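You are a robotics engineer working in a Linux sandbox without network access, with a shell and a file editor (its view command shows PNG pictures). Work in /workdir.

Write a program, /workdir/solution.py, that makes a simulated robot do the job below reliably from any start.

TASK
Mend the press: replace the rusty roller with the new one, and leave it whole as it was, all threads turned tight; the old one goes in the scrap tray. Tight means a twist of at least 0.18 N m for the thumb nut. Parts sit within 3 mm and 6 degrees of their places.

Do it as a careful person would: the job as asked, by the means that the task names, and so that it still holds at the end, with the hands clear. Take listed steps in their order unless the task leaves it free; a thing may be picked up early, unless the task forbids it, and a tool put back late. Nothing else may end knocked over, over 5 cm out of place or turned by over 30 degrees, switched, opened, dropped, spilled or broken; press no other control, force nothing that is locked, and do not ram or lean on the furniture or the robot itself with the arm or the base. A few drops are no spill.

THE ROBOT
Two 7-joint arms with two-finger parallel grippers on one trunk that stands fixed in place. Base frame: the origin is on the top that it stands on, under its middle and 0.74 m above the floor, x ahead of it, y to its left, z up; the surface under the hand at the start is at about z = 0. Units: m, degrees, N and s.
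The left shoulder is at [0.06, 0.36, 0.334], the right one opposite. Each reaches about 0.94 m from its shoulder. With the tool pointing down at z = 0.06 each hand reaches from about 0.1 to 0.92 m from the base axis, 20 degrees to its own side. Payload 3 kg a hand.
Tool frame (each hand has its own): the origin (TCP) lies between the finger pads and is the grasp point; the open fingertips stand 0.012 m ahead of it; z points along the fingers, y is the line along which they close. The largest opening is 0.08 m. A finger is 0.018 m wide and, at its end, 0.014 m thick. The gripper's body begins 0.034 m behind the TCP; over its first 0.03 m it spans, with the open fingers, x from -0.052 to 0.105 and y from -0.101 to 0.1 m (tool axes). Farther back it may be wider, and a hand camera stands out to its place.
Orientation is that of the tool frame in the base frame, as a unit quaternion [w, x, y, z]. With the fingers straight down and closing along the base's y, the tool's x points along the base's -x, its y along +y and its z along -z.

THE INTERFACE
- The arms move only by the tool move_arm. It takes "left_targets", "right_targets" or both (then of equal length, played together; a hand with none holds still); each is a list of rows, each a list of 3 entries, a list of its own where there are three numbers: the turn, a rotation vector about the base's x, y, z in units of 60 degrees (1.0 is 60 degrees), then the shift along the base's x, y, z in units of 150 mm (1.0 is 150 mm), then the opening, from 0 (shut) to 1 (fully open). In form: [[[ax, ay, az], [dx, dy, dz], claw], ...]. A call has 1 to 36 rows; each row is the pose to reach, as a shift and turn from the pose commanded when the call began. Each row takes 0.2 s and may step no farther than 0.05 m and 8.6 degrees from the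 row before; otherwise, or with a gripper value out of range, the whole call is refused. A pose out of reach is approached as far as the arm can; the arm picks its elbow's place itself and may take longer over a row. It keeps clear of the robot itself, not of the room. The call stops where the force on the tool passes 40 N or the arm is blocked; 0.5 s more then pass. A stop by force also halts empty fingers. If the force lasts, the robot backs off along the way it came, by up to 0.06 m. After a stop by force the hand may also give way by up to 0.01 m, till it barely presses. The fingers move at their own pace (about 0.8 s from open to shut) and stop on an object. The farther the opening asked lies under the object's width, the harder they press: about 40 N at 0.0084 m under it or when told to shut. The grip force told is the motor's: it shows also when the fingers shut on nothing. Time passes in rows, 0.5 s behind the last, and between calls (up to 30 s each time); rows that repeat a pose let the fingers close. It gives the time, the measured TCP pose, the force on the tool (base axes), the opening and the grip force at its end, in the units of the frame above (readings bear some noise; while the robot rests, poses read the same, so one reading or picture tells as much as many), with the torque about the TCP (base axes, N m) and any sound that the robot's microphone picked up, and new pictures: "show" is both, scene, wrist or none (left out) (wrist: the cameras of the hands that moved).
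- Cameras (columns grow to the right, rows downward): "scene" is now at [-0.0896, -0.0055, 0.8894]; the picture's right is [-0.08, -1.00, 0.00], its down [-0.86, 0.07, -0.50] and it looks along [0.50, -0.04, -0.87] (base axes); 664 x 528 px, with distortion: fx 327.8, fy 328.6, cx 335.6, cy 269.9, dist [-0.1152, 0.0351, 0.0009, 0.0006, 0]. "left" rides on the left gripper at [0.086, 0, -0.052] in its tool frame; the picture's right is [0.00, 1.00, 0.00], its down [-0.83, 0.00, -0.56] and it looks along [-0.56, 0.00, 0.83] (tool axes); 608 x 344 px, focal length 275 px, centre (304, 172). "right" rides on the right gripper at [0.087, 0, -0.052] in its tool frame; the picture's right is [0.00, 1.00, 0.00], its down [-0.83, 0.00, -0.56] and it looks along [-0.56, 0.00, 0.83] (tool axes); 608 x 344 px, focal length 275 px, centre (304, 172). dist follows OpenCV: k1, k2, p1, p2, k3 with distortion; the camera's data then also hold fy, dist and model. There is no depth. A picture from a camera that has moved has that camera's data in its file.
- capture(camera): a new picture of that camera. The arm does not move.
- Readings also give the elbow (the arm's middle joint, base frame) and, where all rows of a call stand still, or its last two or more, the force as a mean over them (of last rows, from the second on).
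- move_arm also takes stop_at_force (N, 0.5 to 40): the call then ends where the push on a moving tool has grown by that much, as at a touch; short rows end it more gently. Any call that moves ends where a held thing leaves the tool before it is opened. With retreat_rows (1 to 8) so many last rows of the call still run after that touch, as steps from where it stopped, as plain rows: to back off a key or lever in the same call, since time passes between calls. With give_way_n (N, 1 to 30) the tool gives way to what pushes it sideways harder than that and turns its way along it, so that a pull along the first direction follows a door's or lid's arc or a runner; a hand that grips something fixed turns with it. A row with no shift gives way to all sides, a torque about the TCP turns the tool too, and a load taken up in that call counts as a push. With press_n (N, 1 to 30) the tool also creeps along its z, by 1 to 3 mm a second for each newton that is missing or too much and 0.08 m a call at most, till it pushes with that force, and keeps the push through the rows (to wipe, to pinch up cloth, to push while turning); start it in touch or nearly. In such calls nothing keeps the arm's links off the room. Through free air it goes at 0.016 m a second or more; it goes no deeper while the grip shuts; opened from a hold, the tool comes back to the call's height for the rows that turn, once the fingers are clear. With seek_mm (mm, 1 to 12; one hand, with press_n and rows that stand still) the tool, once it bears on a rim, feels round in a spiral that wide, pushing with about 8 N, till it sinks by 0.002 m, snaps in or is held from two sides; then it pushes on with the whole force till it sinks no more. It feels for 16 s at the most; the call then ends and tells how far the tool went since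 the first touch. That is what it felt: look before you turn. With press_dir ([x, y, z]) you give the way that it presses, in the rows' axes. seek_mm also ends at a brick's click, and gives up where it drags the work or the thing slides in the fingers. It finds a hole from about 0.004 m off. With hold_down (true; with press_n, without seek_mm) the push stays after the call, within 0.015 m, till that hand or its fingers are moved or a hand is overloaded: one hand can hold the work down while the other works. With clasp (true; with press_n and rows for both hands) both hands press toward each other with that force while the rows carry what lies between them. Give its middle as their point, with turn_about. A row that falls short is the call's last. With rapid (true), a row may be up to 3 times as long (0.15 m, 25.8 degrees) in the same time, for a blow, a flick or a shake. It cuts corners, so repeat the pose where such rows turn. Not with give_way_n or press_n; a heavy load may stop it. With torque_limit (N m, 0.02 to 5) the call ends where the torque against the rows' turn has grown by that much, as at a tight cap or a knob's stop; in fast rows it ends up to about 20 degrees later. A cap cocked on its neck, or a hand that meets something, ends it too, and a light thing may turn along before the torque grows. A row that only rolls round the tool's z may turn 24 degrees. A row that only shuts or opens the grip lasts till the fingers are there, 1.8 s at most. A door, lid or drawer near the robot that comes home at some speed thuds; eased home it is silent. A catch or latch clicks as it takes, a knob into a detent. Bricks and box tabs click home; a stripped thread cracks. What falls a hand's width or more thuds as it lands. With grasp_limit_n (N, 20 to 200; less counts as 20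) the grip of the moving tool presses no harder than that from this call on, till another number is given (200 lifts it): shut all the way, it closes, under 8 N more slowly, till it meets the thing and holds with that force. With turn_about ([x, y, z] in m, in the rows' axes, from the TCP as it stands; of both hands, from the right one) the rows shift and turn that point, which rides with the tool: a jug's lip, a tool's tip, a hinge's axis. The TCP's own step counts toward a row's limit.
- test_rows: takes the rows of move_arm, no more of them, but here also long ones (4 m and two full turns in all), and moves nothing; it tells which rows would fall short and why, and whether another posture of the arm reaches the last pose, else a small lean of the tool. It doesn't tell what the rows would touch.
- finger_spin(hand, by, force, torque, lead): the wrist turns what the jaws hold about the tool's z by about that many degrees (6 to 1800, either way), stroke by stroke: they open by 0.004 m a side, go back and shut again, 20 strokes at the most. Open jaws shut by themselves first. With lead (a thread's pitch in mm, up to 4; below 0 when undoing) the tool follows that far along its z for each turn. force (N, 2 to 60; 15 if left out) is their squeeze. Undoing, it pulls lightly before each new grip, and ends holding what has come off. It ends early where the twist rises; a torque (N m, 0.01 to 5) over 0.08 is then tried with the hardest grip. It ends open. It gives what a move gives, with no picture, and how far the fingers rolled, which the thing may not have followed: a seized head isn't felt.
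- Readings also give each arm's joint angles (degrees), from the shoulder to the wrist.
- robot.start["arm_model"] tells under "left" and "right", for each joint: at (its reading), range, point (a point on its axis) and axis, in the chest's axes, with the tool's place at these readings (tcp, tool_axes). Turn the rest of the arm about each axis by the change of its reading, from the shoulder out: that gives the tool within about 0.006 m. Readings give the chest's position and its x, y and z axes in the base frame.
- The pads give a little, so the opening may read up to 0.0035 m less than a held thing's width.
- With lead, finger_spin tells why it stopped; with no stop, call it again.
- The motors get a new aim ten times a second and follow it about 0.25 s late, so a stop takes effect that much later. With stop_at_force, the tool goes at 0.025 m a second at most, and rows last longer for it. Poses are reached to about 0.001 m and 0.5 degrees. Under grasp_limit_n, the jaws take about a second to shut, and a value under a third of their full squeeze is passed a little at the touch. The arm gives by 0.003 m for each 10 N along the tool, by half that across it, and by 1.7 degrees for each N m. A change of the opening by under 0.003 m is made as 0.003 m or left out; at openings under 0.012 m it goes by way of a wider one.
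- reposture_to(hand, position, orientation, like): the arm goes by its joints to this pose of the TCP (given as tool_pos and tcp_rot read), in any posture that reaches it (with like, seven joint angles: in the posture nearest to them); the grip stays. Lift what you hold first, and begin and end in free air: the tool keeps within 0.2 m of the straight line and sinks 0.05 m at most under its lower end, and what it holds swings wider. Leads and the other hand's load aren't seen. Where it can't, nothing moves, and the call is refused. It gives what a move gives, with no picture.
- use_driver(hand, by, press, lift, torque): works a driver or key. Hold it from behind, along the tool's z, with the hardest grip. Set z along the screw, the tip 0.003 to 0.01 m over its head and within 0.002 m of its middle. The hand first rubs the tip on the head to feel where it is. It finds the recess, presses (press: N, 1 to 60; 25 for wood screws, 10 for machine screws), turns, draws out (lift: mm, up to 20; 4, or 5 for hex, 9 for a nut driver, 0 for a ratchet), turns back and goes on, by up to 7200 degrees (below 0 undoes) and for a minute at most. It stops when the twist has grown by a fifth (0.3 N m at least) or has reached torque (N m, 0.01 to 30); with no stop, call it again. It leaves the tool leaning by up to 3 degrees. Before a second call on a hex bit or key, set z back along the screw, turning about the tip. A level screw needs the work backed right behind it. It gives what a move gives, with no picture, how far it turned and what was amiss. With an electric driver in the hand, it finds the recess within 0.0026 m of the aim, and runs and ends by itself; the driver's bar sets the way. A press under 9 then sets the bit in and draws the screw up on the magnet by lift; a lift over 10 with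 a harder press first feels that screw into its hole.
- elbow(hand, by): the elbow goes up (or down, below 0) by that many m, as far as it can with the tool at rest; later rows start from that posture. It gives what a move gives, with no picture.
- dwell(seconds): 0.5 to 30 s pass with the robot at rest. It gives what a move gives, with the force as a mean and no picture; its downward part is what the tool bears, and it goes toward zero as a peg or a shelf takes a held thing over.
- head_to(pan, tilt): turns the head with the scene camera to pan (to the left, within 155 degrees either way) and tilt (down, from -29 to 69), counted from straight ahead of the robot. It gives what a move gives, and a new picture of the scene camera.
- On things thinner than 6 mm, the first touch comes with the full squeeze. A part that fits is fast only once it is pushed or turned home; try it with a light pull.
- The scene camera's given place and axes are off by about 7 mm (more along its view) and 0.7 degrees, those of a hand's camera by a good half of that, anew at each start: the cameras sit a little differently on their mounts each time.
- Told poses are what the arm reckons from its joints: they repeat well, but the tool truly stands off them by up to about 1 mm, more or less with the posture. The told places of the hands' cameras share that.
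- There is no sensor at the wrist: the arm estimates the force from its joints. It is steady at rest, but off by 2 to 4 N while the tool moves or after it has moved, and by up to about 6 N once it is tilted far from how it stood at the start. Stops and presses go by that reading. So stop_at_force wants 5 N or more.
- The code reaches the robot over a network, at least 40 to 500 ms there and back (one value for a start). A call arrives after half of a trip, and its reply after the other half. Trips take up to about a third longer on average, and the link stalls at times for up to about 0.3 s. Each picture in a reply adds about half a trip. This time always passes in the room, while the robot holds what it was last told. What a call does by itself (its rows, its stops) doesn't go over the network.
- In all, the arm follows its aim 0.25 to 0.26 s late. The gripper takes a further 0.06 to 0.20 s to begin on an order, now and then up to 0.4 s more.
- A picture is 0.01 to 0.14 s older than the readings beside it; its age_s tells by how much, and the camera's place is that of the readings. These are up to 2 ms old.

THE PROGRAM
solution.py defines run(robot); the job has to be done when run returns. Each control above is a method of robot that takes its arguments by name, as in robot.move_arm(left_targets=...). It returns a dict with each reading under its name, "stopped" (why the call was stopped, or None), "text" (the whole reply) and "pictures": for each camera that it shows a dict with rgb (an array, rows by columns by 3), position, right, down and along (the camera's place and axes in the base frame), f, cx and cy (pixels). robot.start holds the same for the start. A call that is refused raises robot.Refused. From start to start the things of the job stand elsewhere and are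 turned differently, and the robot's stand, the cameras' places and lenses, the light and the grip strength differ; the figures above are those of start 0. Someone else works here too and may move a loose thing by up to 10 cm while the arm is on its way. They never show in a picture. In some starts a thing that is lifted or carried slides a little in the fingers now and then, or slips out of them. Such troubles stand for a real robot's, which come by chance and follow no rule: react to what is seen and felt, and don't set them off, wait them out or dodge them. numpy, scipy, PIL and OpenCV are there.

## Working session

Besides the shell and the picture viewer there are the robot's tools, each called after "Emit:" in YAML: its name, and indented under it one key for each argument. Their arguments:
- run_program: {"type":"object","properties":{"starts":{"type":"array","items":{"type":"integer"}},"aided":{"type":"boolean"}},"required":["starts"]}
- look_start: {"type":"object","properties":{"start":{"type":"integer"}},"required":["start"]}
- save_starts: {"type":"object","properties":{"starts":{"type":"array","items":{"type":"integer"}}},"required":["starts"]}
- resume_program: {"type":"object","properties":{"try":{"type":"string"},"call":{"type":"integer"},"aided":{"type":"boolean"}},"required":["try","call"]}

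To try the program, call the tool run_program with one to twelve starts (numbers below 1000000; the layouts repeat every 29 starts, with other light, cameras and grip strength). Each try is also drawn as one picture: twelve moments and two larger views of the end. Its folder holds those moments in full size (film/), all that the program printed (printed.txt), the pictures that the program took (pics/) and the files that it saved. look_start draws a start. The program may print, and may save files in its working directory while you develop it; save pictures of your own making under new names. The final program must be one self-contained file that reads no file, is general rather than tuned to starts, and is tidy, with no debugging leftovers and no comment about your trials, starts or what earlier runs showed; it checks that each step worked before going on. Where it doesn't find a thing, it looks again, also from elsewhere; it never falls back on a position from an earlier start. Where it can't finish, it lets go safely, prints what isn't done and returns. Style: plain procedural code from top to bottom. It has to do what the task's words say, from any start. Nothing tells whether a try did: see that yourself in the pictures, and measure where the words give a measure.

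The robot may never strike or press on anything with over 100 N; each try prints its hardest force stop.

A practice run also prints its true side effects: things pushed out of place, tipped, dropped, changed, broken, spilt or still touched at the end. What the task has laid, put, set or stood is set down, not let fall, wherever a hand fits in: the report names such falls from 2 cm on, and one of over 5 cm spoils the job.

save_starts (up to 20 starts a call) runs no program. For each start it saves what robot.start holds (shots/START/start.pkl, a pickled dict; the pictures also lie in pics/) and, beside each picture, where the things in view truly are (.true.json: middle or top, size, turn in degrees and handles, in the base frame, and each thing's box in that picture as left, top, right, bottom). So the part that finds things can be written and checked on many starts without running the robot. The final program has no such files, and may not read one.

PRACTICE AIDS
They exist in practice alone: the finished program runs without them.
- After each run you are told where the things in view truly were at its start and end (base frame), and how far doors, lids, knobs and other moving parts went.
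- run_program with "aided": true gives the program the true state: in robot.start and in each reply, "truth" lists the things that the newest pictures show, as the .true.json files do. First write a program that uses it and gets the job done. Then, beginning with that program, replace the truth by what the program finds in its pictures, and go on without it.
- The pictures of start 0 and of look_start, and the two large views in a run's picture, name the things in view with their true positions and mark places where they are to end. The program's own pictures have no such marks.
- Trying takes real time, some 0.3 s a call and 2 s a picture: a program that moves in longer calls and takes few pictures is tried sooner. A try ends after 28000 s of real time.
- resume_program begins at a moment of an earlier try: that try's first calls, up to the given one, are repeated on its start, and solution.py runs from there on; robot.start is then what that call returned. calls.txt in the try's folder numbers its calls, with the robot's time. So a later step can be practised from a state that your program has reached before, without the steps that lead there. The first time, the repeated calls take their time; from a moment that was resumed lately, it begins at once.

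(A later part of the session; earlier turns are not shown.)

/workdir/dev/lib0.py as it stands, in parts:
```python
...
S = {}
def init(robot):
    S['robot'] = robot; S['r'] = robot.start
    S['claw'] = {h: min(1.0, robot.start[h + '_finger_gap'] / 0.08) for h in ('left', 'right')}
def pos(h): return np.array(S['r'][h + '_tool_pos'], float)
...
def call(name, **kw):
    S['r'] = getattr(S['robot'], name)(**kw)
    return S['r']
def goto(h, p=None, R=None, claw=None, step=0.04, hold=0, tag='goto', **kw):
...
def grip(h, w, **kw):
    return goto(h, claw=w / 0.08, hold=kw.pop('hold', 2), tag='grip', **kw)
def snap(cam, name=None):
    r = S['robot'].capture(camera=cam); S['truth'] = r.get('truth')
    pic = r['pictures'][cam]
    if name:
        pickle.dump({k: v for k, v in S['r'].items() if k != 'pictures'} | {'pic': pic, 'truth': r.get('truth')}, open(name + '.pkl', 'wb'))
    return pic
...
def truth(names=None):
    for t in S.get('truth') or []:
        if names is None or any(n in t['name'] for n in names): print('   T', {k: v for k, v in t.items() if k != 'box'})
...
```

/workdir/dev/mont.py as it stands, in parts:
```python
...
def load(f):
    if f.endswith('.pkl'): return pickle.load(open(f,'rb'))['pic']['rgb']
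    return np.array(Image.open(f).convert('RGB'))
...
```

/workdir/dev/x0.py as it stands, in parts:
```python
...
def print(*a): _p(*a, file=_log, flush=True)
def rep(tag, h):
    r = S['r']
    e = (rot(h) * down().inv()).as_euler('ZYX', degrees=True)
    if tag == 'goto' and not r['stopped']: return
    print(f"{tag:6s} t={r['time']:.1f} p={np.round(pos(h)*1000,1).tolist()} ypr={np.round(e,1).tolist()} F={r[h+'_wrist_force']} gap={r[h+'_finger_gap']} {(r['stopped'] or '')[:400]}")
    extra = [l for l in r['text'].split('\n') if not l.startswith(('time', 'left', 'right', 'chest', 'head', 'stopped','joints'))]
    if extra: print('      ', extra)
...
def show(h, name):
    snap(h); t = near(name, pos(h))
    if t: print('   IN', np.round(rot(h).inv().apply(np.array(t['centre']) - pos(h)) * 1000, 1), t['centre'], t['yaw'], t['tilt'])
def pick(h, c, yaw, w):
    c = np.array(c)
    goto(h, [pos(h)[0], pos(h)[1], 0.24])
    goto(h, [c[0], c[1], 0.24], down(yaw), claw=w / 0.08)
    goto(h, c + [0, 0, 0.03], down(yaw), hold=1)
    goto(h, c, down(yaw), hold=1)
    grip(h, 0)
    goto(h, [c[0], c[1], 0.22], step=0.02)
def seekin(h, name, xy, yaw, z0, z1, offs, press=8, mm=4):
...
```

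```bash
cd /workdir; sed -e 's/stopped in row [0-9]* (right hand): the force on the tool changed.*/TOUCH/' runs/012_start0/log.txt | cut -c1-420; grep -m1 -o 'stopped in row.*' runs/012_start0/log.txt
```

```text
grip   t=569.0 p=[304.7, -240.8, 27.9] ypr=[90.2, -0.3, 0.2] F=[0.4, 0.8, -1.1] gap=0.0311 
--- offset new roller (3, 0)
at     t=575.9 p=[358.3, -0.4, 150.2] ypr=[90.0, -0.1, -0.1] F=[0.0, -0.4, -3.5] gap=0.0311 
DOWN   t=577.6 p=[357.9, 0.1, 140.2] ypr=[90.1, -0.2, -0.0] F=[-0.6, 0.8, -3.3] gap=0.0311 TOUCH
   IN [-0.9 -0.1  3.2] [0.358, 0.001, 0.137] -90.0 12
SEEK   t=583.0 p=[354.8, -0.5, 104.7] ypr=[90.1, -0.2, -0.0] F=[1.0, -1.1, -2.3] gap=0.0311 stopped in row 3 (right hand): it sank and bears again, or is held from two sides; the commanded pose is now the measured one
       ['the right tool went since the first touch: [-0.0027, -0.0007, -0.0348]']
   IN [-0.5 -0.2  2.7] [0.355, 0.0, 0.102] -90.0 12
up     t=584.8 p=[354.6, -0.4, 149.6] ypr=[90.1, 0.0, 0.0] F=[-0.4, -1.1, -3.7] gap=0.0311 
--- offset new roller (0, 2)
at     t=586.8 p=[355.6, 1.7, 149.8] ypr=[90.1, -0.2, -0.0] F=[-0.4, -0.5, -3.1] gap=0.0311 
DOWN   t=588.4 p=[354.9, 1.5, 141.0] ypr=[90.1, 0.0, 0.0] F=[0.3, -1.3, -2.5] gap=0.0311 TOUCH
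   IN [-0.5 -0.1  3. ] [0.355, 0.002, 0.138] -90.0 12
SEEK   t=594.4 p=[354.8, 2.2, 124.6] ypr=[90.5, -8.5, -0.3] F=[-0.3, -0.5, -3.6] gap=0.0311 stopped in row 3 (right hand): it sank and bears again, or is held from two sides; the commanded pose is now the measured one
       ['the right tool went since the first touch: [-0.0003, 0.0005, -0.0152]']
   IN [-0.4 -0.2  2.7] [0.355, 0.003, 0.122] -90.0 21
up     t=595.7 p=[354.5, 2.6, 149.8] ypr=[90.5, -8.5, -0.3] F=[0.5, 0.9, -3.7] gap=0.0311 
--- offset new roller (-2, -2)
at     t=598.0 p=[353.0, -2.4, 150.1] ypr=[89.9, -0.0, -0.2] F=[0.8, -1.1, -2.7] gap=0.0311 
DOWN   t=599.5 p=[353.9, -2.5, 142.5] ypr=[90.3, 0.1, -0.2] F=[2.4, -0.6, -4.9] gap=0.0311 TOUCH
   IN [-0.5 -0.1  2.5] [0.354, -0.002, 0.14] -90.0 14
SEEK   t=607.3 p=[354.8, -1.1, 104.4] ypr=[89.8, 4.0, 0.2] F=[-0.7, -0.2, -1.5] gap=0.0311 stopped in row 3 (right hand): it sank and bears again, or is held from two sides; the commanded pose is now the measured one
       ['the right tool went since the first touch: [0.0006, 0.0003, -0.0093]']
   IN [-0.3 -0.2  2.4] [0.355, -0.001, 0.102] -90.0 11
up     t=609.1 p=[354.7, -1.0, 149.7] ypr=[89.8, 4.0, 0.2] F=[0.1, 0.3, -3.1] gap=0.0311 
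--- offset new roller (2, 2.5)
at     t=611.1 p=[357.4, 1.7, 150.4] ypr=[90.2, 0.0, -0.2] F=[1.2, 0.9, -3.7] gap=0.0311 
DOWN   t=612.8 p=[357.0, 1.5, 142.0] ypr=[89.8, 0.4, -0.1] F=[1.5, -1.3, -3.4] gap=0.0311 TOUCH
   IN [-1.5  0.   3. ] [0.357, 0.003, 0.139] -90.0 12
SEEK   t=618.0 p=[354.7, 1.8, 124.4] ypr=[90.2, -8.7, 0.1] F=[2.1, -0.2, -2.7] gap=0.0311 stopped in row 3 (right hand): it sank and bears again, or is held from two sides; the commanded pose is now the measured one
       ['the right tool went since the first touch: [-0.0018, 0.0, -0.0155]']
   IN [-0.8  0.7  2.6] [0.354, 0.003, 0.122] -90.0 21
grip   t=619.6 p=[354.7, 1.8, 124.3] ypr=[90.2, -8.7, 0.1] F=[1.7, 0.0, -0.3] gap=0.0442 
grip   t=629.0 p=[553.7, -151.2, 20.7] ypr=[0.0, 0.0, 0.1] F=[0.3, -1.0, 1.1] gap=0.0202 
--- offset bearing block (0, 0)
at     t=635.6 p=[355.5, -60.1, 158.6] ypr=[0.0, 0.0, 0.1] F=[-0.2, -0.6, -0.6] gap=0.0202 
DOWN   t=638.0 p=[355.2, -60.5, 138.3] ypr=[-0.0, 0.2, -0.3] F=[-0.5, -1.3, 0.4] gap=0.0202 TOUCH
   IN [0.2 0.6 9.3] [0.355, -0.06, 0.129] -90.0 0
SEEK   t=655.4 p=[354.5, -61.2, 137.6] ypr=[0.6, 0.1, 1.3] F=[-5.9, -2.0, 7.4] gap=0.0202 
       ['the right tool went since the first touch: [-0.0002, -0.0005, -0.0008]']
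   IN [-0.5  1.   9.6] [0.355, -0.06, 0.128] -90.0 2
up     t=656.8 p=[355.8, -61.0, 156.1] ypr=[0.5, -0.1, 1.0] F=[0.4, 0.1, -0.4] gap=0.0202 
--- offset bearing block (1, 0)
at     t=658.8 p=[356.6, -61.0, 158.0] ypr=[-0.1, 0.0, 0.0] F=[0.4, -2.5, -1.6] gap=0.0202 
DOWN   t=660.2 p=[356.8, -60.3, 152.1] ypr=[-0.1, 0.0, 0.0] F=[0.3, -1.5, 1.1] gap=0.0202 TOUCH
   IN [-0.2  0.3  9.1] [0.357, -0.06, 0.143] -90.0 0
SEEK   t=665.1 p=[354.2, -60.7, 137.6] ypr=[0.0, 0.3, 1.1] F=[2.2, -2.0, 1.7] gap=0.0202 stopped in row 3 (right hand): it sank and bears again, or is held from two sides; the commanded pose is now the measured one
       ['the right tool went since the first touch: [-0.0026, -0.0006, -0.0146]']
   IN [-0.9  0.5  9.6] [0.355, -0.06, 0.128] -90.0 2
up     t=666.5 p=[354.1, -61.4, 157.9] ypr=[0.0, 0.3, 1.1] F=[-1.0, -0.8, -1.3] gap=0.0202 
--- offset bearing block (0, 1)
at     t=668.5 p=[355.2, -59.7, 158.6] ypr=[0.0, 0.0, -0.3] F=[-0.9, 0.6, -1.0] gap=0.0202 
DOWN   t=670.0 p=[356.3, -59.6, 152.4] ypr=[-0.0, 0.1, -0.3] F=[-0.4, -1.7, 1.4] gap=0.0202 TOUCH
   IN [0.3 0.7 9.4] [0.356, -0.059, 0.143] -90.0 0
SEEK   t=673.9 p=[354.2, -60.4, 137.8] ypr=[0.2, 0.3, 0.7] F=[0.3, -0.1, 0.0] gap=0.0202 stopped in row 3 (right hand): it sank and bears again, or is held from two sides; the commanded pose is now the measured one
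       ['the right tool went since the first touch: [-0.002, -0.0007, -0.0142]']
   IN [-0.9  0.3  9.8] [0.355, -0.06, 0.128] -90.0 1
up     t=675.3 p=[353.9, -60.6, 158.8] ypr=[0.2, 0.3, 0.6] F=[-0.3, -0.8, -1.7] gap=0.0202 
--- offset bearing block (2, 0)
at     t=677.3 p=[357.6, -60.6, 157.7] ypr=[-0.3, -0.1, 0.1] F=[-0.4, -0.4, -0.2] gap=0.0202 
DOWN   t=678.7 p=[357.6, -60.6, 152.2] ypr=[-0.5, -0.1, 0.1] F=[-0.6, -1.3, 1.0] gap=0.0202 TOUCH
   IN [-0.4  0.6  9.2] [0.358, -0.06, 0.143] -90.0 0
SEEK   t=683.9 p=[354.1, -61.0, 137.6] ypr=[0.1, 0.1, 1.4] F=[1.2, -0.7, -1.0] gap=0.0202 stopped in row 3 (right hand): it sank and bears again, or is held from two sides; the commanded pose is now the measured one
       ['the right tool went since the first touch: [-0.0035, -0.0001, -0.0147]']
   IN [0.1 0.8 9.6] [0.354, -0.06, 0.128] -90.0 2
up     t=685.2 p=[354.3, -61.2, 157.9] ypr=[0.1, 0.1, 1.3] F=[0.2, 0.6, -0.1] gap=0.0202 
--- offset bearing block (0, -2)
at     t=687.3 p=[355.8, -62.6, 158.0] ypr=[-0.2, -0.3, -0.3] F=[-1.1, -0.7, -0.9] gap=0.0202 
DOWN   t=688.7 p=[355.4, -62.6, 151.8] ypr=[-0.2, -0.2, -0.3] F=[-0.4, -1.0, 0.0] gap=0.0202 TOUCH
   IN [-0.6  0.7  9.8] [0.356, -0.062, 0.142] -90.0 0
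SEEK   t=694.8 p=[354.1, -60.8, 137.9] ypr=[0.3, -0.3, 0.8] F=[1.0, -0.8, 1.0] gap=0.0202 stopped in row 3 (right hand): it sank and bears again, or is held from two sides; the commanded pose is now the measured one
       ['the right tool went since the first touch: [-0.0008, 0.0019, -0.0105]']
   IN [-0.8  0.7  9.9] [0.355, -0.06, 0.128] -90.0 1
up     t=696.2 p=[354.0, -60.9, 158.1] ypr=[0.3, -0.3, 0.8] F=[-0.5, 0.5, -0.7] gap=0.0202 
--- offset bearing block (-2, 2)
at     t=698.2 p=[353.8, -58.4, 157.6] ypr=[-0.2, -0.3, 0.0] F=[1.1, -1.1, -1.2] gap=0.0202 
DOWN   t=699.9 p=[354.1, -58.0, 148.4] ypr=[-0.2, -0.3, 0.0] F=[-0.3, 0.6, 1.0] gap=0.0202 TOUCH
   IN [ 0.2 -0.   9.4] [0.354, -0.058, 0.139] -90.0 0
SEEK   t=704.7 p=[354.2, -60.9, 137.4] ypr=[-0.1, -0.2, 1.5] F=[0.9, -0.1, 1.1] gap=0.0202 stopped in row 3 (right hand): it sank and bears again, or is held from two sides; the commanded pose is now the measured one
       ['the right tool went since the first touch: [0.0001, -0.0023, -0.0108]']
   IN [-0.8  0.7  9.4] [0.355, -0.06, 0.128] -90.0 2
grip   t=706.7 p=[354.7, -62.8, 138.9] ypr=[-0.1, -0.1, 1.6] F=[-1.4, -6.7, 5.3] gap=0.0353 
grip   t=716.0 p=[333.6, 238.0, 29.9] ypr=[89.7, -0.2, 0.0] F=[-0.7, -0.8, 0.9] gap=0.0202 
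--- offset bearing block (1.5, -1.5)
at     t=724.0 p=[358.4, 60.1, 165.5] ypr=[0.1, -0.5, 0.8] F=[-1.5, 3.6, 32.9] gap=0.0202 
DOWN   t=725.1 p=[359.7, 59.8, 168.8] ypr=[-0.0, -0.6, 1.0] F=[0.8, -2.4, 10.9] gap=0.0202 stopped in row 2 (right hand): the force on the tool passed its limit at 42 N (the readings are from after the stop); the commanded pose is now the measured one
       ['stops so far: 1, the hardest at 42 N']
   IN [0.8 1.  9.8] [0.359, 0.061, 0.159] -90.0 3
SEEK   t=729.9 p=[360.4, 59.3, 151.9] ypr=[0.1, -1.3, -0.2] F=[1.6, -1.2, 0.7] gap=0.0202 stopped in row 3 (right hand): it sank and bears again, or is held from two sides; the commanded pose is now the measured one
       ['the right tool went since the first touch: [0.0008, -0.0009, -0.0167]', 'stops so far: 1, the hardest at 42 N']
   IN [0.6 0.7 8.9] [0.36, 0.06, 0.143] -90.0 1
up     t=730.9 p=[360.3, 59.4, 158.2] ypr=[0.1, -1.3, -0.2] F=[0.2, 0.3, -1.3] gap=0.0202 
       ['stops so far: 1, the hardest at 42 N']
--- offset bearing block (0, 0)
at     t=732.9 p=[355.4, 59.0, 158.4] ypr=[0.1, 0.0, -0.1] F=[-0.3, -1.3, -0.5] gap=0.0202 
       ['stops so far: 1, the hardest at 42 N']
DOWN   t=736.0 p=[355.4, 59.6, 129.4] ypr=[-0.5, -0.0, -0.1] F=[0.6, 0.4, 1.5] gap=0.0202 TOUCH
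       ['stops so far: 1, the hardest at 42 N']
   IN [0.4 0.4 9.4] [0.355, 0.06, 0.12] -91.0 2
grip   t=737.6 p=[355.3, 59.6, 129.4] ypr=[-0.5, -0.0, -0.1] F=[0.4, 0.0, 0.8] gap=0.0361 
       ['stops so far: 1, the hardest at 42 N']
grip   t=747.3 p=[465.5, -201.2, 30.3] ypr=[89.8, -0.4, 0.1] F=[-1.9, 0.3, 1.8] gap=0.0137 
       ['stops so far: 1, the hardest at 42 N']
--- offset top plate (0, 0)
at     t=754.6 p=[356.1, -0.7, 180.9] ypr=[90.0, 0.0, 0.2] F=[0.3, 0.7, -2.0] gap=0.0137 
       ['stops so far: 1, the hardest at 42 N']
DOWN   t=756.1 p=[355.8, -0.6, 172.9] ypr=[90.2, 0.1, -0.4] F=[0.7, -0.4, -1.2] gap=0.0137 TOUCH
       ['stops so far: 1, the hardest at 42 N']
   IN [-1.6 -0.1  7.9] [0.356, 0.001, 0.165] -90.0 1
SEEK   t=765.5 p=[356.0, -1.6, 152.2] ypr=[90.0, 0.2, 0.2] F=[0.2, -0.4, -1.9] gap=0.0137 stopped in row 3 (right hand): it sank and bears again, or is held from two sides; the commanded pose is now the measured one
       ['the right tool went since the first touch: [0.0, -0.001, 0.0001]', 'stops so far: 1, the hardest at 42 N']
   IN [-1.6 -0.   7.2] [0.356, 0.0, 0.145] -90.0 0
--- offset top plate (1, 0)
at     t=768.4 p=[356.6, -0.3, 181.6] ypr=[90.0, 0.1, 0.1] F=[0.1, -1.8, -1.9] gap=0.0137 
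       ['stops so far: 1, the hardest at 42 N']
DOWN   t=770.0 p=[357.1, -0.7, 173.2] ypr=[90.0, 0.0, 0.0] F=[0.4, -0.6, 0.1] gap=0.0137 TOUCH
       ['stops so far: 1, the hardest at 42 N']
   IN [-1.7  0.1  7.2] [0.357, 0.001, 0.166] -90.0 0
SEEK   t=775.4 p=[355.1, -1.9, 152.6] ypr=[90.4, -0.1, 0.1] F=[-0.9, -0.9, -3.5] gap=0.0137 stopped in row 3 (right hand): it sank and bears again, or is held from two sides; the commanded pose is now the measured one
       ['the right tool went since the first touch: [-0.002, -0.0016, -0.0207]', 'stops so far: 1, the hardest at 42 N']
   IN [-0.9  0.1  7.6] [0.355, -0.001, 0.145] -90.0 0
up     t=776.8 p=[355.2, -2.1, 180.5] ypr=[90.4, 0.0, 0.0] F=[1.3, 0.9, -2.1] gap=0.0137 
       ['stops so far: 1, the hardest at 42 N']
--- offset top plate (0, 2)
at     t=778.9 p=[356.2, 1.0, 181.3] ypr=[89.9, 0.0, 0.0] F=[1.4, -1.1, -0.9] gap=0.0137 
       ['stops so far: 1, the hardest at 42 N']
DOWN   t=780.5 p=[355.6, 1.2, 173.3] ypr=[89.9, 0.0, 0.0] F=[0.3, -0.3, 0.0] gap=0.0137 TOUCH
       ['stops so far: 1, the hardest at 42 N']
   IN [-1.8  0.6  7.3] [0.355, 0.003, 0.166] -90.0 0
SEEK   t=786.2 p=[355.1, -0.7, 152.4] ypr=[90.4, -0.8, -0.5] F=[0.8, -1.1, -1.2] gap=0.0137 stopped in row 3 (right hand): it sank and bears again, or is held from two sides; the commanded pose is now the measured one
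       ['the right tool went since the first touch: [-0.0008, -0.0021, -0.0208]', 'stops so far: 1, the hardest at 42 N']
   IN [-1.6  0.2  7.4] [0.355, 0.001, 0.145] -90.0 0
up     t=787.6 p=[355.3, -1.2, 180.3] ypr=[90.3, -0.8, -0.5] F=[1.1, -1.1, -2.2] gap=0.0137 
       ['stops so far: 1, the hardest at 42 N']
--- offset top plate (-2, 2)
at     t=789.6 p=[353.6, 1.3, 181.0] ypr=[90.2, -0.1, 0.1] F=[-0.6, 0.3, -2.2] gap=0.0137 
       ['stops so far: 1, the hardest at 42 N']
DOWN   t=791.0 p=[353.4, 1.1, 174.1] ypr=[90.2, -0.0, 0.2] F=[1.2, -0.1, -0.9] gap=0.0137 TOUCH
       ['stops so far: 1, the hardest at 42 N']
   IN [-0.9  0.4  8.1] [0.353, 0.002, 0.166] -90.0 0
SEEK   t=796.5 p=[355.0, -0.8, 152.5] ypr=[90.2, 0.1, -0.1] F=[-0.1, -0.7, -1.6] gap=0.0137 stopped in row 3 (right hand): it sank and bears again, or is held from two sides; the commanded pose is now the measured one
       ['the right tool went since the first touch: [0.0013, -0.0025, -0.0208]', 'stops so far: 1, the hardest at 42 N']
   IN [-1.8  0.   7.5] [0.355, 0.001, 0.145] -90.0 0
up     t=797.8 p=[355.2, -1.0, 180.5] ypr=[90.2, 0.1, -0.1] F=[0.3, 0.6, -2.3] gap=0.0137 
       ['stops so far: 1, the hardest at 42 N']
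--- offset top plate (0, 0)
at     t=799.8 p=[355.5, -1.5, 181.0] ypr=[90.2, 0.1, -0.1] F=[0.6, -1.0, -1.0] gap=0.0137 
       ['stops so far: 1, the hardest at 42 N']
DOWN   t=801.5 p=[355.6, -0.4, 173.1] ypr=[89.8, 0.2, -0.0] F=[1.0, -1.0, -2.8] gap=0.0137 TOUCH
       ['stops so far: 1, the hardest at 42 N']
   IN [-1.4 -0.4  8.1] [0.356, 0.001, 0.165] -90.0 0
SEEK   t=807.0 p=[354.5, -2.1, 152.6] ypr=[89.8, -0.1, -0.1] F=[0.2, 1.4, -1.5] gap=0.0137 stopped in row 3 (right hand): it sank and bears again, or is held from two sides; the commanded pose is now the measured one
       ['the right tool went since the first touch: [-0.0013, -0.0013, 0.0004]', 'stops so far: 1, the hardest at 42 N']
   IN [-1.1  0.5  7.6] [0.354, -0.001, 0.145] -90.0 0
grip   t=808.8 p=[354.6, -2.1, 152.1] ypr=[89.8, -0.1, -0.1] F=[-0.6, -0.9, -0.2] gap=0.0398 
       ['stops so far: 1, the hardest at 42 N']
   T {'name': 'new roller', 'centre': [0.355, 0.0, 0.102], 'size': [0.138, 0.032, 0.032], 'yaw': -90.0, 'tilt': 11, 'foot_top_z': [0.083, 0.121]}
   T {'name': 'bearing block', 'centre': [0.355, 0.06, 0.12], 'size': [0.021, 0.024, 0.022], 'yaw': -90.0, 'tilt': 0, 'foot_top_z': [0.109, 0.131]}
   T {'name': 'bearing block', 'centre': [0.355, -0.06, 0.12], 'size': [0.021, 0.024, 0.022], 'yaw': -90.0, 'tilt': 0, 'foot_top_z': [0.109, 0.131]}
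   T {'name': 'top plate', 'centre': [0.354, -0.001, 0.145], 'size': [0.144, 0.064, 0.026], 'yaw': -90.0, 'tilt': 0, 'foot_top_z': [0.132, 0.158]}
   T {'name': 'rusty roller', 'centre': [0.44, 0.231, 0.029], 'size': [0.138, 0.032, 0.032], 'yaw': -90.0, 'tilt': 11, 'foot_top_z': [0.01, 0.048]}
stopped in row 6 (right hand): the force on the tool changed by as much as was asked; the commanded pose now lies on the row's line, as far along as the tool got
```

```bash
cd /workdir; sed -i "s/'stopped','joints'))\]/'stopped','joints','stops so'))]/" dev/x0.py; cat > dev/e11.py <<'EOF'
def run(robot):
    init(robot); h = 'right'; C = np.array([0.35547, -0.00086])
    pick(h, [0.335, 0.1985, 0.023], 90, 0.04)
    seekin(h, 'thumb nut', C + [0.02, 0.06], 90, 0.174, 0.151, [(0, 0), (1.5, 0), (0, -2.5), (-2, 2), (0, 0)])
    for i in range(5):
        call('finger_spin', hand=h, by=1800, lead=1.0, torque=0.3); rep('spin', h); print(S['r']['right_joint angles']); show(h, 'thumb nut')
        if S['r']['stopped']: break
    grip(h, 0.04); goto(h, pos(h) + [0, 0, 0.06]); snap('scene'); truth(['nut', 'plate'])
EOF
cat dev/lib0.py dev/x0.py dev/e11.py > solution.py; tail -3 runs/012_start0/calls.txt | cut -c1-200
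```

```text
293 808.8 s move_arm
294 810.0 s move_arm
295 810.1 s capture
```

Emit:
resume_program:
  try: "runs/012_start0"
  call: 149
  aided: true

```text
start 0: the program ran to its end; ended at 807 s after 47 calls; force stops 0; side effects: none; picture: runs/013_start0/film.png
truly, at the start (base frame, m): new roller middle [0.305, -0.24, 0.025], turned -90.0 degrees; top cover middle [0.355, 0.0, 0.156], turned -90.0 degrees; press scrap top [0.44, 0.23, 0.013], turned -90.0 degrees; leaflet middle [0.618, 0.27, 0.133], turned -90.0 degrees; scrap tray middle [0.44, 0.23, 0.023], turned -90.0 degrees
truly, at the end (base frame, m): new roller middle [0.305, -0.24, 0.025], turned -90.0 degrees; bearing block middle [0.334, 0.238, 0.02], turned 0.0 degrees; top plate middle [0.465, -0.2, 0.022], turned -90.0 degrees; top cover middle [0.254, 0.241, 0.034], turned -90.0 degrees; thumb nut middle [0.334, 0.28, 0.017], turned 88.0 degrees; thumb nut middle [0.372, 0.061, 0.147], turned -90.0 degrees; rusty roller middle [0.44, 0.231, 0.029], turned -90.0 degrees; press scrap top [0.44, 0.23, 0.013], turned -90.0 degrees; press crank middle [0.353, -0.011, 0.062], turned to 0.0 degrees (shut 0.0, open 360.0); die press frame middle [0.353, 0.001, 0.081], turned -89.0 degrees; project board middle [0.355, 0.0, 0.008], turned -90.0 degrees; scrap tray middle [0.44, 0.23, 0.023], turned -90.0 degrees; leaflet middle [0.618, 0.27, 0.133], turned -90.0 degrees
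truly, parts that move: press crank turns from 0 (shut) to 360 (open) degrees: 0 at the start, 0 to 0 on the way, 0 at the end
```

```bash
cd /workdir; tail -3 runs/012_start0/calls.txt | cut -c1-200;  sed -e 's/stopped in row [0-9]* (right hand): the force on the tool changed.*/TOUCH/' runs/013_start0/log.txt | cut -c1-620
```

```text
293 808.8 s move_arm
294 810.0 s move_arm
295 810.1 s capture
grip   t=575.3 p=[335.0, 199.0, 22.9] ypr=[90.3, -0.2, 0.3] F=[1.0, -1.6, 0.8] gap=0.0263 
--- offset thumb nut (0, 0)
at     t=581.7 p=[375.3, 58.7, 174.5] ypr=[89.8, 0.0, 0.2] F=[-0.3, 0.2, 0.0] gap=0.0263 
DOWN   t=583.2 p=[375.4, 58.8, 166.3] ypr=[89.8, -0.1, 0.1] F=[-0.2, 0.2, 0.8] gap=0.0263 TOUCH
   IN [-0.2  0.4  6.3] [0.375, 0.059, 0.16] -91.0 0
SEEK   t=594.9 p=[374.4, 60.5, 159.5] ypr=[90.2, 0.2, 0.2] F=[-0.1, -1.3, 1.5] gap=0.026 stopped in row 3 (right hand): it sank and bears again, or is held from two sides; the commanded pose is now the measured one
       ['the right tool went since the first touch: [-0.0006, 0.0004, 0.0]']
   IN [-0.5  0.4  6.5] [0.374, 0.061, 0.153] -90.0 0
--- offset thumb nut (1.5, 0)
at     t=597.1 p=[377.0, 58.9, 174.1] ypr=[89.7, -0.3, 0.2] F=[-0.2, -1.0, -1.1] gap=0.026 
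DOWN   t=598.6 p=[376.9, 60.0, 166.6] ypr=[89.7, -0.3, -0.3] F=[0.6, -0.5, -0.2] gap=0.026 TOUCH
   IN [ 0.  -0.1  5.6] [0.377, 0.06, 0.161] -91.0 1
SEEK   t=603.4 p=[373.9, 60.4, 159.5] ypr=[89.8, -0.1, -0.2] F=[0.8, 0.5, 0.1] gap=0.026 stopped in row 3 (right hand): it sank and bears again, or is held from two sides; the commanded pose is now the measured one
       ['the right tool went since the first touch: [-0.003, 0.0006, -0.0069]']
   IN [ 0.4 -0.1  6.5] [0.374, 0.06, 0.153] -91.0 0
up     t=604.6 p=[374.0, 60.4, 174.3] ypr=[89.8, -0.1, -0.2] F=[-0.4, 0.5, -0.8] gap=0.026 
--- offset thumb nut (0, -2.5)
at     t=606.6 p=[375.2, 56.5, 174.2] ypr=[90.3, -0.1, 0.2] F=[-0.3, -0.7, -0.4] gap=0.026 
DOWN   t=608.1 p=[375.3, 56.3, 166.4] ypr=[90.3, -0.1, 0.2] F=[0.5, -0.9, 0.1] gap=0.026 TOUCH
   IN [-0.7  0.3  6.4] [0.375, 0.057, 0.16] -90.0 1
SEEK   t=613.2 p=[373.6, 60.4, 159.4] ypr=[90.0, 0.2, -0.2] F=[0.0, -1.3, 0.2] gap=0.026 stopped in row 3 (right hand): it sank and bears again, or is held from two sides; the commanded pose is now the measured one
       ['the right tool went since the first touch: [-0.0017, 0.004, -0.007]']
   IN [-0.6  0.6  6.4] [0.373, 0.061, 0.153] -90.0 0
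up     t=614.4 p=[373.7, 60.4, 174.3] ypr=[90.0, 0.2, -0.2] F=[0.1, 0.0, -0.1] gap=0.026 
--- offset thumb nut (-2, 2)
at     t=616.5 p=[373.5, 61.3, 174.1] ypr=[90.0, -0.2, -0.1] F=[0.4, -0.5, 0.0] gap=0.026 
DOWN   t=618.4 p=[372.8, 60.8, 159.5] ypr=[89.9, -0.2, -0.1] F=[-0.8, -1.5, 0.3] gap=0.026 TOUCH
   IN [-0.2 -0.2  6.5] [0.373, 0.061, 0.153] -91.0 0
up     t=619.6 p=[373.4, 60.4, 174.0] ypr=[90.0, -0.2, -0.1] F=[-0.8, -1.0, 1.0] gap=0.026 
--- offset thumb nut (0, 0)
at     t=621.6 p=[375.0, 59.0, 174.2] ypr=[90.0, -0.2, -0.1] F=[0.6, 0.7, -0.4] gap=0.026 
DOWN   t=623.1 p=[375.3, 59.4, 166.5] ypr=[90.0, -0.2, -0.1] F=[-0.5, -0.9, 1.5] gap=0.026 TOUCH
   IN [-0.6  0.3  5.5] [0.375, 0.06, 0.161] -90.0 1
SEEK   t=627.8 p=[372.5, 61.4, 159.5] ypr=[90.1, 0.0, 0.0] F=[0.8, 0.0, 1.0] gap=0.026 stopped in row 3 (right hand): it sank and bears again, or is held from two sides; the commanded pose is now the measured one
       ['the right tool went since the first touch: [-0.003, 0.0018, -0.0069]']
   IN [0.4 0.5 6.5] [0.372, 0.061, 0.153] -90.0 0
spin   t=694.3 p=[372.3, 61.1, 154.7] ypr=[-60.4, -0.8, 0.0] F=[0.8, -1.1, -0.9] gap=0.0414 
       ['fingers rolled: 1050.0', 'strokes: 7']
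[-50.7, -50.5, 101.4, 127.6, 60.6, 59.1, 74.6]
   IN [ 0.1 -0.3  3.7] [0.372, 0.061, 0.151] -60.0 0
spin   t=758.6 p=[372.2, 61.0, 151.8] ypr=[-81.2, -0.9, -0.3] F=[0.7, -0.6, 0.8] gap=0.0414 
       ['fingers rolled: 920.0', 'strokes: 6']
[-51.3, -51.3, 101.6, 127.1, 61.1, 60.2, 95.1]
   IN [ 0.1 -0.2  3.8] [0.372, 0.061, 0.148] 100.0 0
spin   t=804.6 p=[372.3, 61.0, 150.5] ypr=[69.8, 0.8, 0.0] F=[0.7, 0.0, 0.3] gap=0.0409 the twist at the wrist rose to the torque asked for
       ['fingers rolled: 183.0', 'strokes: 5']
[-76.1, -19.8, 130.4, 131.2, 23.8, 39.0, -32.9]
   IN [0.1 0.3 3.5] [0.372, 0.061, 0.147] -90.0 0
grip   t=806.0 p=[372.4, 61.0, 150.5] ypr=[69.8, 0.8, 0.0] F=[0.6, 0.0, 0.4] gap=0.0409 
   T {'name': 'top plate', 'centre': [0.465, -0.2, 0.022], 'size': [0.144, 0.064, 0.026], 'yaw': -90.0, 'tilt': 0, 'foot_top_z': [0.009, 0.035]}
   T {'name': 'thumb nut', 'centre': [0.334, 0.28, 0.017], 'size': [0.027, 0.027, 0.016], 'yaw': 88.0, 'tilt': 0, 'foot_top_z': [0.009, 0.025]}
   T {'name': 'thumb nut', 'centre': [0.372, 0.061, 0.147], 'size': [0.027, 0.027, 0.016], 'yaw': -90.0, 'tilt': 0, 'foot_top_z': [0.139, 0.155]}
```

```bash
cd /workdir; grep -n -B6 -A6 "left the tool" runs/010_start5/printed.txt | cut -c1-330; grep -h "IN\|MOVED" runs/010_start[246]/printed.txt | cut -c1-110 | head -90
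```

```text
57-   IN Cpre0 t=114.5 [-0.2 -0.8 63. ] [0.305, -0.24, 0.025] -90.0 11 0.05
58-goto         t=118.5 l p=[0.3046, -0.2402, 0.0285] ypr=[-90.2, -0.0, -0.2] F=[0.9, -1.8, 1.5] T=[0.02, 0.02, 0.22] gap=0.05 gf=0.1 stop=None j=[45.7, 46.8, 23.3, 101.4, -27.9, 37.6, -5.3]
59-grip         t=121.1 l p=[0.3046, -0.2402, 0.0285] ypr=[-90.2, -0.0, -0.2] F=[0.8, -2.2, 1.6] T=[0.02, 0.0, 0.22] gap=0.0311 gf=41.3 stop=None j=[45.7, 46.8, 23.3, 101.4, -27.9, 37.6, -5.3]
60-   IN C0 t=121.1 [0.2 1.4 3.5] [0.306, -0.24, 0.025] -90.0 11 0.0311
61-goto         t=123.3 l p=[0.3053, -0.2404, 0.068] ypr=[-90.2, -0.0, -0.2] F=[0.5, -0.9, -2.2] T=[0.17, 0.14, -0.21] gap=0.0311 gf=40.7 stop=None j=[44.1, 42.3, 25.4, 102.9, -25.9, 40.7, -6.4]
62-   IN C1 t=123.3 [0.4 0.7 4. ] [0.306, -0.24, 0.064] -90.0 11 0.0311
63:goto         t=125.8 l p=[0.3048, -0.2402, 0.2404] ypr=[-90.2, -0.1, -0.2] F=[1.2, -1.7, -0.6] T=[0.26, 0.27, 0.16] gap=0.0 gf=30.8 stop=stopped in row 5 (left hand): the held thing left the tool; the commanded pose is now the measured one j=[38.9, 25.9, 32.8, 101.5, -16.1, 57.3, -12.3]
64:       ['heard: thud', 'stopped in row 5 (left hand): the held thing left the tool; the commanded pose is now the measured one']
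65-   IN C2 t=125.8 [ -1.5   1.1 215.4] [0.305, -0.242, 0.025] -90.0 10 0.0
66-goto         t=129.8 l p=[0.4393, 0.2304, 0.2396] ypr=[-89.8, -0.1, 0.1] F=[1.4, -1.1, 0.6] T=[0.21, 0.05, -0.03] gap=0.0 gf=30.8 stop=None j=[9.3, -17.9, 9.8, 152.8, 4.4, 44.8, -74.3]
67-   IN C3 t=129.8 [-471.7 -135.9  215.1] [0.305, -0.242, 0.025] -90.0 10 0.0
68-goto         t=132.2 l p=[0.4406, 0.2296, 0.0524] ypr=[-89.8, 0.1, 0.1] F=[1.8, -0.8, 1.1] T=[0.03, 0.12, 0.2] gap=0.0 gf=30.5 stop=None j=[9.8, 14.5, 7.0, 154.3, -9.6, 11.4, -63.8]
69-   IN C4 t=132.2 [-471.3 -137.    26.5] [0.305, -0.242, 0.025] -90.0 10 0.0
70-goto         t=136.1 l p=[0.4404, 0.23, 0.0251] ypr=[-89.8, 0.1, 0.2] F=[1.6, -1.0, 1.4] T=[0.12, 0.06, 0.3] gap=0.0 gf=30.9 stop=stopped in row 11 (left hand): the force on the tool changed by as much as was asked; the commanded pose now lies on the row's line, as far along as the tool got j=[12.1, 20.0, 4.1, 152.9, -12.1, 7
   IN Apre0 t=17.7 [ 0.1 -0.2 82. ] [0.355, -0.05, 0.156] -90.0 0 0.045
   IN A0 t=22.6 [ 0.3  0.7 22.3] [0.354, -0.05, 0.156] -90.0 0 0.0138
   IN A1 t=24.2 [ 0.5  0.2 22. ] [0.355, -0.051, 0.196] -90.0 0 0.0138
   IN A2 t=25.1 [ 0.1  0.4 21.8] [0.355, -0.05, 0.218] -90.0 0 0.0138
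   IN A3 t=27.1 [ 0.8  0.2 22. ] [0.274, 0.15, 0.217] -90.0 0 0.0138
   IN A4 t=29.0 [ 0.6  0.5 22.2] [0.275, 0.149, 0.055] -90.0 0 0.0138
   IN A5 t=34.2 [ 0.8  0.4 91.9] [0.275, 0.149, 0.034] -90.0 0 0.0447
   IN Bpre0 t=52.5 [-31.  -55.8  81.7] [0.331, 0.18, 0.034] -91.0 0 0.0447
MOVED top cover [0.275 0.149 0.034] {'name': 'top cover', 'centre': [0.331, 0.18, 0.034], 'size': [0.155, 0.07
   IN Bpre1 t=56.6 [-12.6 -20.2  82.6] [0.351, 0.192, 0.034] -92.0 0 0.0447
MOVED top cover [0.331 0.18  0.034] {'name': 'top cover', 'centre': [0.351, 0.192, 0.034], 'size': [0.155, 0.0
   IN Bpre2 t=60.6 [ 0.1 -0.5 81.9] [0.351, 0.192, 0.034] -92.0 0 0.0447
   IN B0 t=65.5 [ 0.5  0.5 22.6] [0.351, 0.192, 0.034] -92.0 0 0.0138
   IN B1 t=67.1 [ 0.3  0.2 22.7] [0.351, 0.191, 0.073] -92.0 0 0.0138
   IN B2 t=68.6 [ 0.3  0.3 27. ] [0.35, 0.192, 0.213] -92.0 1 0.0138
   IN B3 t=72.5 [ 0.6  0.8 26. ] [0.465, -0.25, 0.214] -90.0 0 0.0135
   IN B4 t=75.0 [-0.1  0.8 25.8] [0.464, -0.25, 0.05] -90.0 0 0.0135
   IN B5 t=79.8 [ 0.5  2.  96.4] [0.464, -0.25, 0.034] -90.0 0 0.0445
   IN Cpre0 t=102.2 [-0.2 -0.3 63.2] [0.305, -0.29, 0.025] -90.0 11 0.05
   IN C0 t=107.2 [ 0.2 -0.7  2.9] [0.305, -0.29, 0.025] -90.0 11 0.0312
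   IN C1 t=108.9 [0.3 0.3 2.9] [0.305, -0.29, 0.065] -90.0 11 0.0312
   IN C2 t=110.6 [ 0.2 -0.7  2.9] [0.304, -0.289, 0.237] -90.0 11 0.0312
   IN C3 t=114.0 [ 1.8 -0.6  3.5] [0.44, 0.182, 0.237] -90.0 11 0.0312
   IN C4 t=115.7 [ 1.6 -0.5  3.7] [0.439, 0.181, 0.048] -90.0 11 0.0312
   IN C5 t=120.7 [2.1 0.2 2.3] [0.439, 0.182, 0.097] -90.0 10 0.0465
   IN Dpre0 t=125.3 [ 2.6 -1.6  3.1] [0.436, 0.184, 0.318] -90.0 17 0.0465
MOVED new roller [0.438 0.181 0.258] {'name': 'new roller', 'centre': [0.436, 0.184, 0.318], 'size': [0.138, 0
   IN Dpre1 t=128.9 [ 2.3 -1.   3.5] [0.435, 0.186, 0.377] -90.0 15 0.0465
MOVED new roller [0.436 0.184 0.318] {'name': 'new roller', 'centre': [0.435, 0.186, 0.377], 'size': [0.138, 0
   IN Dpre2 t=133.0 [2.4 0.6 3.5] [0.435, 0.189, 0.436] -90.0 7 0.0465
MOVED new roller [0.435 0.186 0.377] {'name': 'new roller', 'centre': [0.435, 0.189, 0.436], 'size': [0.138, 0
   IN D0 t=138.1 [  5.8   3.4 352.5] [0.436, 0.193, 0.029] -90.0 7 0.0
   IN D1 t=139.7 [  6.5   3.3 391.7] [0.436, 0.193, 0.029] -90.0 7 0.0
   IN D2 t=141.4 [  5.8   2.3 210.5] [0.436, 0.193, 0.029] -90.0 7 0.0
   IN D3 t=144.8 [483.5  57.9 210.9] [0.436, 0.193, 0.029] -90.0 7 0.0
   IN D4 t=146.5 [483.6  57.3  19.6] [0.436, 0.193, 0.029] -90.0 7 0.0
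   IN D5 t=152.2 [483.   57.4  66.8] [0.436, 0.193, 0.029] -90.0 7 0.05
   IN Apre0 t=20.3 [-0.2  0.3 82.6] [0.305, 0.0, 0.156] -90.0 0 0.0449
   IN A0 t=25.9 [-0.1 -0.  21.6] [0.305, 0.0, 0.156] -90.0 0 0.0136
   IN A1 t=28.1 [-0.3 -0.3 21.1] [0.305, 0.0, 0.197] -90.0 0 0.0136
   IN A2 t=29.4 [ 0.5 -0.1 22. ] [0.305, 0.0, 0.218] -90.0 0 0.0136
   IN A3 t=32.0 [-0.3 -0.6 21.8] [0.226, 0.2, 0.218] -90.0 1 0.0136
   IN A4 t=34.1 [ 0.1 -0.5 21.1] [0.226, 0.2, 0.054] -90.0 1 0.0136
   IN A5 t=40.1 [-1.1 -0.7 91.6] [0.226, 0.2, 0.034] -90.0 0 0.0447
   IN Bpre0 t=60.5 [-0.8  0.4 82. ] [0.226, 0.2, 0.034] -90.0 0 0.0447
   IN B0 t=66.0 [ 0.3 -0.7 22.3] [0.227, 0.2, 0.034] -90.0 0 0.0136
   IN B1 t=68.0 [ 0.5 -0.3 23. ] [0.226, 0.2, 0.073] -90.0 0 0.0136
   IN B2 t=70.0 [ 0.2 -1.  21.8] [0.227, 0.199, 0.218] -90.0 0 0.0136
   IN B3 t=74.2 [ 0.3 -0.2 22.5] [0.416, -0.199, 0.217] -90.0 1 0.0136
   IN B4 t=76.5 [ 0.6  0.3 22.5] [0.414, -0.201, 0.054] -90.0 1 0.0136
   IN B5 t=83.5 [ 0.4 -1.9 92.4] [0.416, -0.201, 0.034] -90.0 0 0.0447
   IN Cpre0 t=108.3 [-0.3  0.3 63.7] [0.255, -0.24, 0.025] -90.0 11 0.0499
   IN C0 t=113.7 [ 0.1 -0.3  3.1] [0.255, -0.24, 0.025] -90.0 11 0.0313
   IN C1 t=115.6 [-0.7  0.8  3.4] [0.256, -0.24, 0.064] -90.0 11 0.0313
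   IN C2 t=117.7 [-0.5  0.6  3.2] [0.255, -0.241, 0.237] -90.0 11 0.0313
   IN C3 t=121.5 [ 0.4 -0.3  6.5] [0.39, 0.23, 0.233] -90.0 11 0.0313
   IN C4 t=123.7 [-0.3 -0.1  7.2] [0.39, 0.23, 0.045] -90.0 11 0.0313
   IN C5 t=129.4 [-0.4  0.5  6.6] [0.39, 0.23, 0.098] -90.0 12 0.0467
   IN Dpre0 t=135.0 [-0.4 -0.2  6.7] [0.388, 0.229, 0.309] -90.0 14 0.0467
MOVED new roller [0.389 0.23  0.253] {'name': 'new roller', 'centre': [0.388, 0.229, 0.309], 'size': [0.138, 0
   IN Dpre1 t=139.0 [-0.2  2.8  7.6] [0.39, 0.229, 0.364] -90.0 3 0.0467
MOVED new roller [0.388 0.229 0.309] {'name': 'new roller', 'centre': [0.39, 0.229, 0.364], 'size': [0.138, 0.
   IN Dpre2 t=143.8 [0.  6.7 6.9] [0.397, 0.229, 0.42] -90.0 12 0.0467
MOVED new roller [0.39  0.229 0.364] {'name': 'new roller', 'centre': [0.397, 0.229, 0.42], 'size': [0.138, 0.
   IN D0 t=149.5 [ 12.1  -4.5 339.7] [0.386, 0.243, 0.029] -83.0 90 0.0
   IN D1 t=151.5 [ 13.2  -4.3 377.6] [0.386, 0.243, 0.029] -83.0 90 0.0
   IN D2 t=153.7 [ 12.5  -4.4 211.3] [0.386, 0.243, 0.029] -83.0 90 0.0
   IN D3 t=157.3 [482.7  59.5 212.6] [0.386, 0.243, 0.029] -83.0 90 0.0
   IN D4 t=159.4 [482.8  59.6  20. ] [0.386, 0.243, 0.029] -83.0 90 0.0
   IN D5 t=165.6 [481.9  61.3  67.9] [0.386, 0.243, 0.029] -83.0 90 0.0499
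   IN Apre0 t=18.0 [-1.1  0.4 82.5] [0.305, -0.05, 0.156] -90.0 0 0.0449
   IN A0 t=22.9 [ 0.2  0.  22.4] [0.305, -0.05, 0.156] -90.0 0 0.0136
   IN A1 t=24.4 [-0.  0. 22.] [0.305, -0.05, 0.196] -90.0 0 0.0136
   IN A2 t=25.3 [ 0.3  0.  22.1] [0.305, -0.05, 0.218] -90.0 0 0.0136
   IN A3 t=27.4 [ 0.1 -0.1 22.3] [0.225, 0.15, 0.217] -90.0 0 0.0136
   IN A4 t=29.2 [ 0.7  0.  22.2] [0.225, 0.149, 0.054] -90.0 0 0.0136
   IN A5 t=34.4 [-0.4 -0.5 91.9] [0.225, 0.15, 0.034] -90.0 0 0.0447
   IN Bpre0 t=52.4 [-0.3  0.6 82.5] [0.225, 0.15, 0.034] -90.0 0 0.0447
   IN B0 t=57.3 [ 0.   0.2 21.9] [0.225, 0.15, 0.034] -90.0 0 0.0136
   IN B1 t=59.1 [ 0.  -0.1 22.5] [0.225, 0.15, 0.074] -90.0 0 0.0136
   IN B2 t=60.6 [-0.2  0.2 22.6] [0.225, 0.15, 0.217] -90.0 0 0.0136
   IN B3 t=63.9 [-1.4  0.3 22.1] [0.414, -0.249, 0.218] -90.0 1 0.0136
   IN B4 t=65.7 [-0.9  1.3 22.3] [0.415, -0.249, 0.054] -90.0 1 0.0136
   IN B5 t=70.9 [-0.5  0.8 92. ] [0.414, -0.249, 0.034] -90.0 0 0.0447
   IN Cpre0 t=93.0 [ 0.8  0.1 63.5] [0.255, -0.29, 0.025] -90.0 11 0.05
   IN C0 t=98.0 [-0.5 -0.5  3.1] [0.255, -0.29, 0.025] -90.0 11 0.0311
   IN C1 t=99.5 [-1.   0.1  3. ] [0.255, -0.291, 0.065] -90.0 11 0.0311
   IN C2 t=101.2 [-0.6 -0.5  3.5] [0.255, -0.29, 0.237] -90.0 11 0.0311
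   IN C3 t=104.5 [-1.   0.1  3.3] [0.389, 0.179, 0.236] -90.0 11 0.0311
   IN C4 t=106.2 [-0.6 -0.4  4.5] [0.39, 0.179, 0.048] -90.0 11 0.0311
```

```bash
cd /workdir; grep -h -A1 "^spin\|^undo" runs/00[567]_start0/printed.txt | sed -e 's/F=.*gap/gap/' | cut -c1-300; grep -h "spin" dev/e[345].py; python3 - <<'EOF'
import pickle
d=pickle.load(open('/workdir/shots/0/start.pkl','rb'))
m=d['arm_model']
print(m.keys())
print(m['right'])
print([k for k in d])
EOF
```

```text
spin         t=105.2 r p=[0.3353, -0.0599, 0.1547] ypr=[89.8, -0.6, 0.5] gap=0.0412 gf=0.0 stop=None j=[29.7, -4.6, 18.2, 154.9, 4.6, 29.4, -46.0]
       ['fingers rolled: -720.0', 'strokes: 6']
--
spin         t=171.3 r p=[0.3352, -0.0599, 0.1567] ypr=[90.2, -0.6, 0.7] gap=0.0414 gf=0.0 stop=None j=[28.0, -4.9, 20.0, 154.7, 5.2, 30.1, -46.8]
       ['fingers rolled: -720.0', 'strokes: 6']
--
spin         t=234.6 r p=[0.335, -0.0599, 0.1631] ypr=[90.5, -0.5, 1.3] gap=0.0263 gf=26.8 stop=it has come off its thread and is still held j=[28.5, -5.9, 19.4, 154.3, 6.2, 31.9, -47.9]
       ['fingers rolled: -720.0', 'strokes: 6', 'stopped: it has come off its thread and is still held']
--
spin         t=317.9 r p=[0.3752, 0.0603, 0.1554] ypr=[-79.7, -0.5, 0.4] gap=0.0414 gf=0.1 stop=None j=[-6.4, 23.8, 59.1, 130.7, -32.6, 41.4, -204.3]
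       ['fingers rolled: -910.0', 'strokes: 6']
--
spin         t=391.8 r p=[0.3748, 0.0602, 0.1579] ypr=[-79.5, -0.5, 1.0] gap=0.0414 gf=0.1 stop=None j=[-8.6, 24.7, 61.5, 130.8, -34.9, 42.0, -202.7]
       ['fingers rolled: -900.0', 'strokes: 6']
--
spin         t=422.9 r p=[0.3746, 0.0601, 0.1633] ypr=[-79.6, -0.7, 0.6] gap=0.0266 gf=17.9 stop=it has come off its thread and is still held j=[-11.8, 26.4, 65.1, 130.2, -36.8, 44.3, -201.4]
       ['fingers rolled: -360.0', 'strokes: 3', 'stopped: it has come off its thread and is still held']
        r = call('finger_spin', hand=h, by=-720, lead=-1.0, force=30, torque=0.6)
        rep('spin', h)
        r = call('finger_spin', hand=h, by=-1800, lead=-1.0)
        rep('spin', h); print('real', time.time() - t)
dict_keys(['left', 'right'])
{'at': [1.78, -1.72, -0.13, 112.45, -0.1, 69.25, 1.67], 'range': [[-164.0, 164.0], [-99.0, 99.0], [-164.0, 164.0], [6.0, 174.0], [-164.0, 164.0], [-33.0, 179.0], [-209.0, 119.0]], 'point': [[0.06, -0.36, 0.0], [0.06, -0.36, 0.0], [0.0505, -0.3603, 0.3159], [0.133, -0.3579, 0.3184], [0.5211, -0.3467, 0.2596], [0.5211, -0.3467, 0.2596], [0.6092, -0.3442, 0.1526]], 'axis': [[0.0, 0.0, 1.0], [-0.0311, 0.9995, 0.0], [-0.0299, -0.0009, 0.9996], [-0.0289, 0.9996, 0.0001], [0.9349, 0.0271, -0.354], [-0.0295, 0.9996, -0.0015], [0.0004, -0.0015, -1.0]], 'slides': [False, False, False, False, False, False, False], 'tcp': [0.6092, -0.3444, 0.0526], 'tool_axes': [[-1.0, -0.0004, -0.0004], [-0.0004, 1.0, -0.0015], [0.0004, -0.0015, -1.0]]}
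['stopped', 'text', 'time', 'left_tool_pos', 'left_tcp_rot', 'left_wrist_force', 'left_wrist_torque', 'left_finger_gap', 'left_finger_force', 'left_joint angles', 'left_elbow', 'right_tool_pos', 'right_tcp_rot', 'right_wrist_force', 'right_wrist_torque', 'right_finger_gap', 'right_finger_force', 'right_joint angles', 'right_elbow', 'chest position', 'chest axes', 'head pan, tilt', 'pictures', 'arm_model']
```

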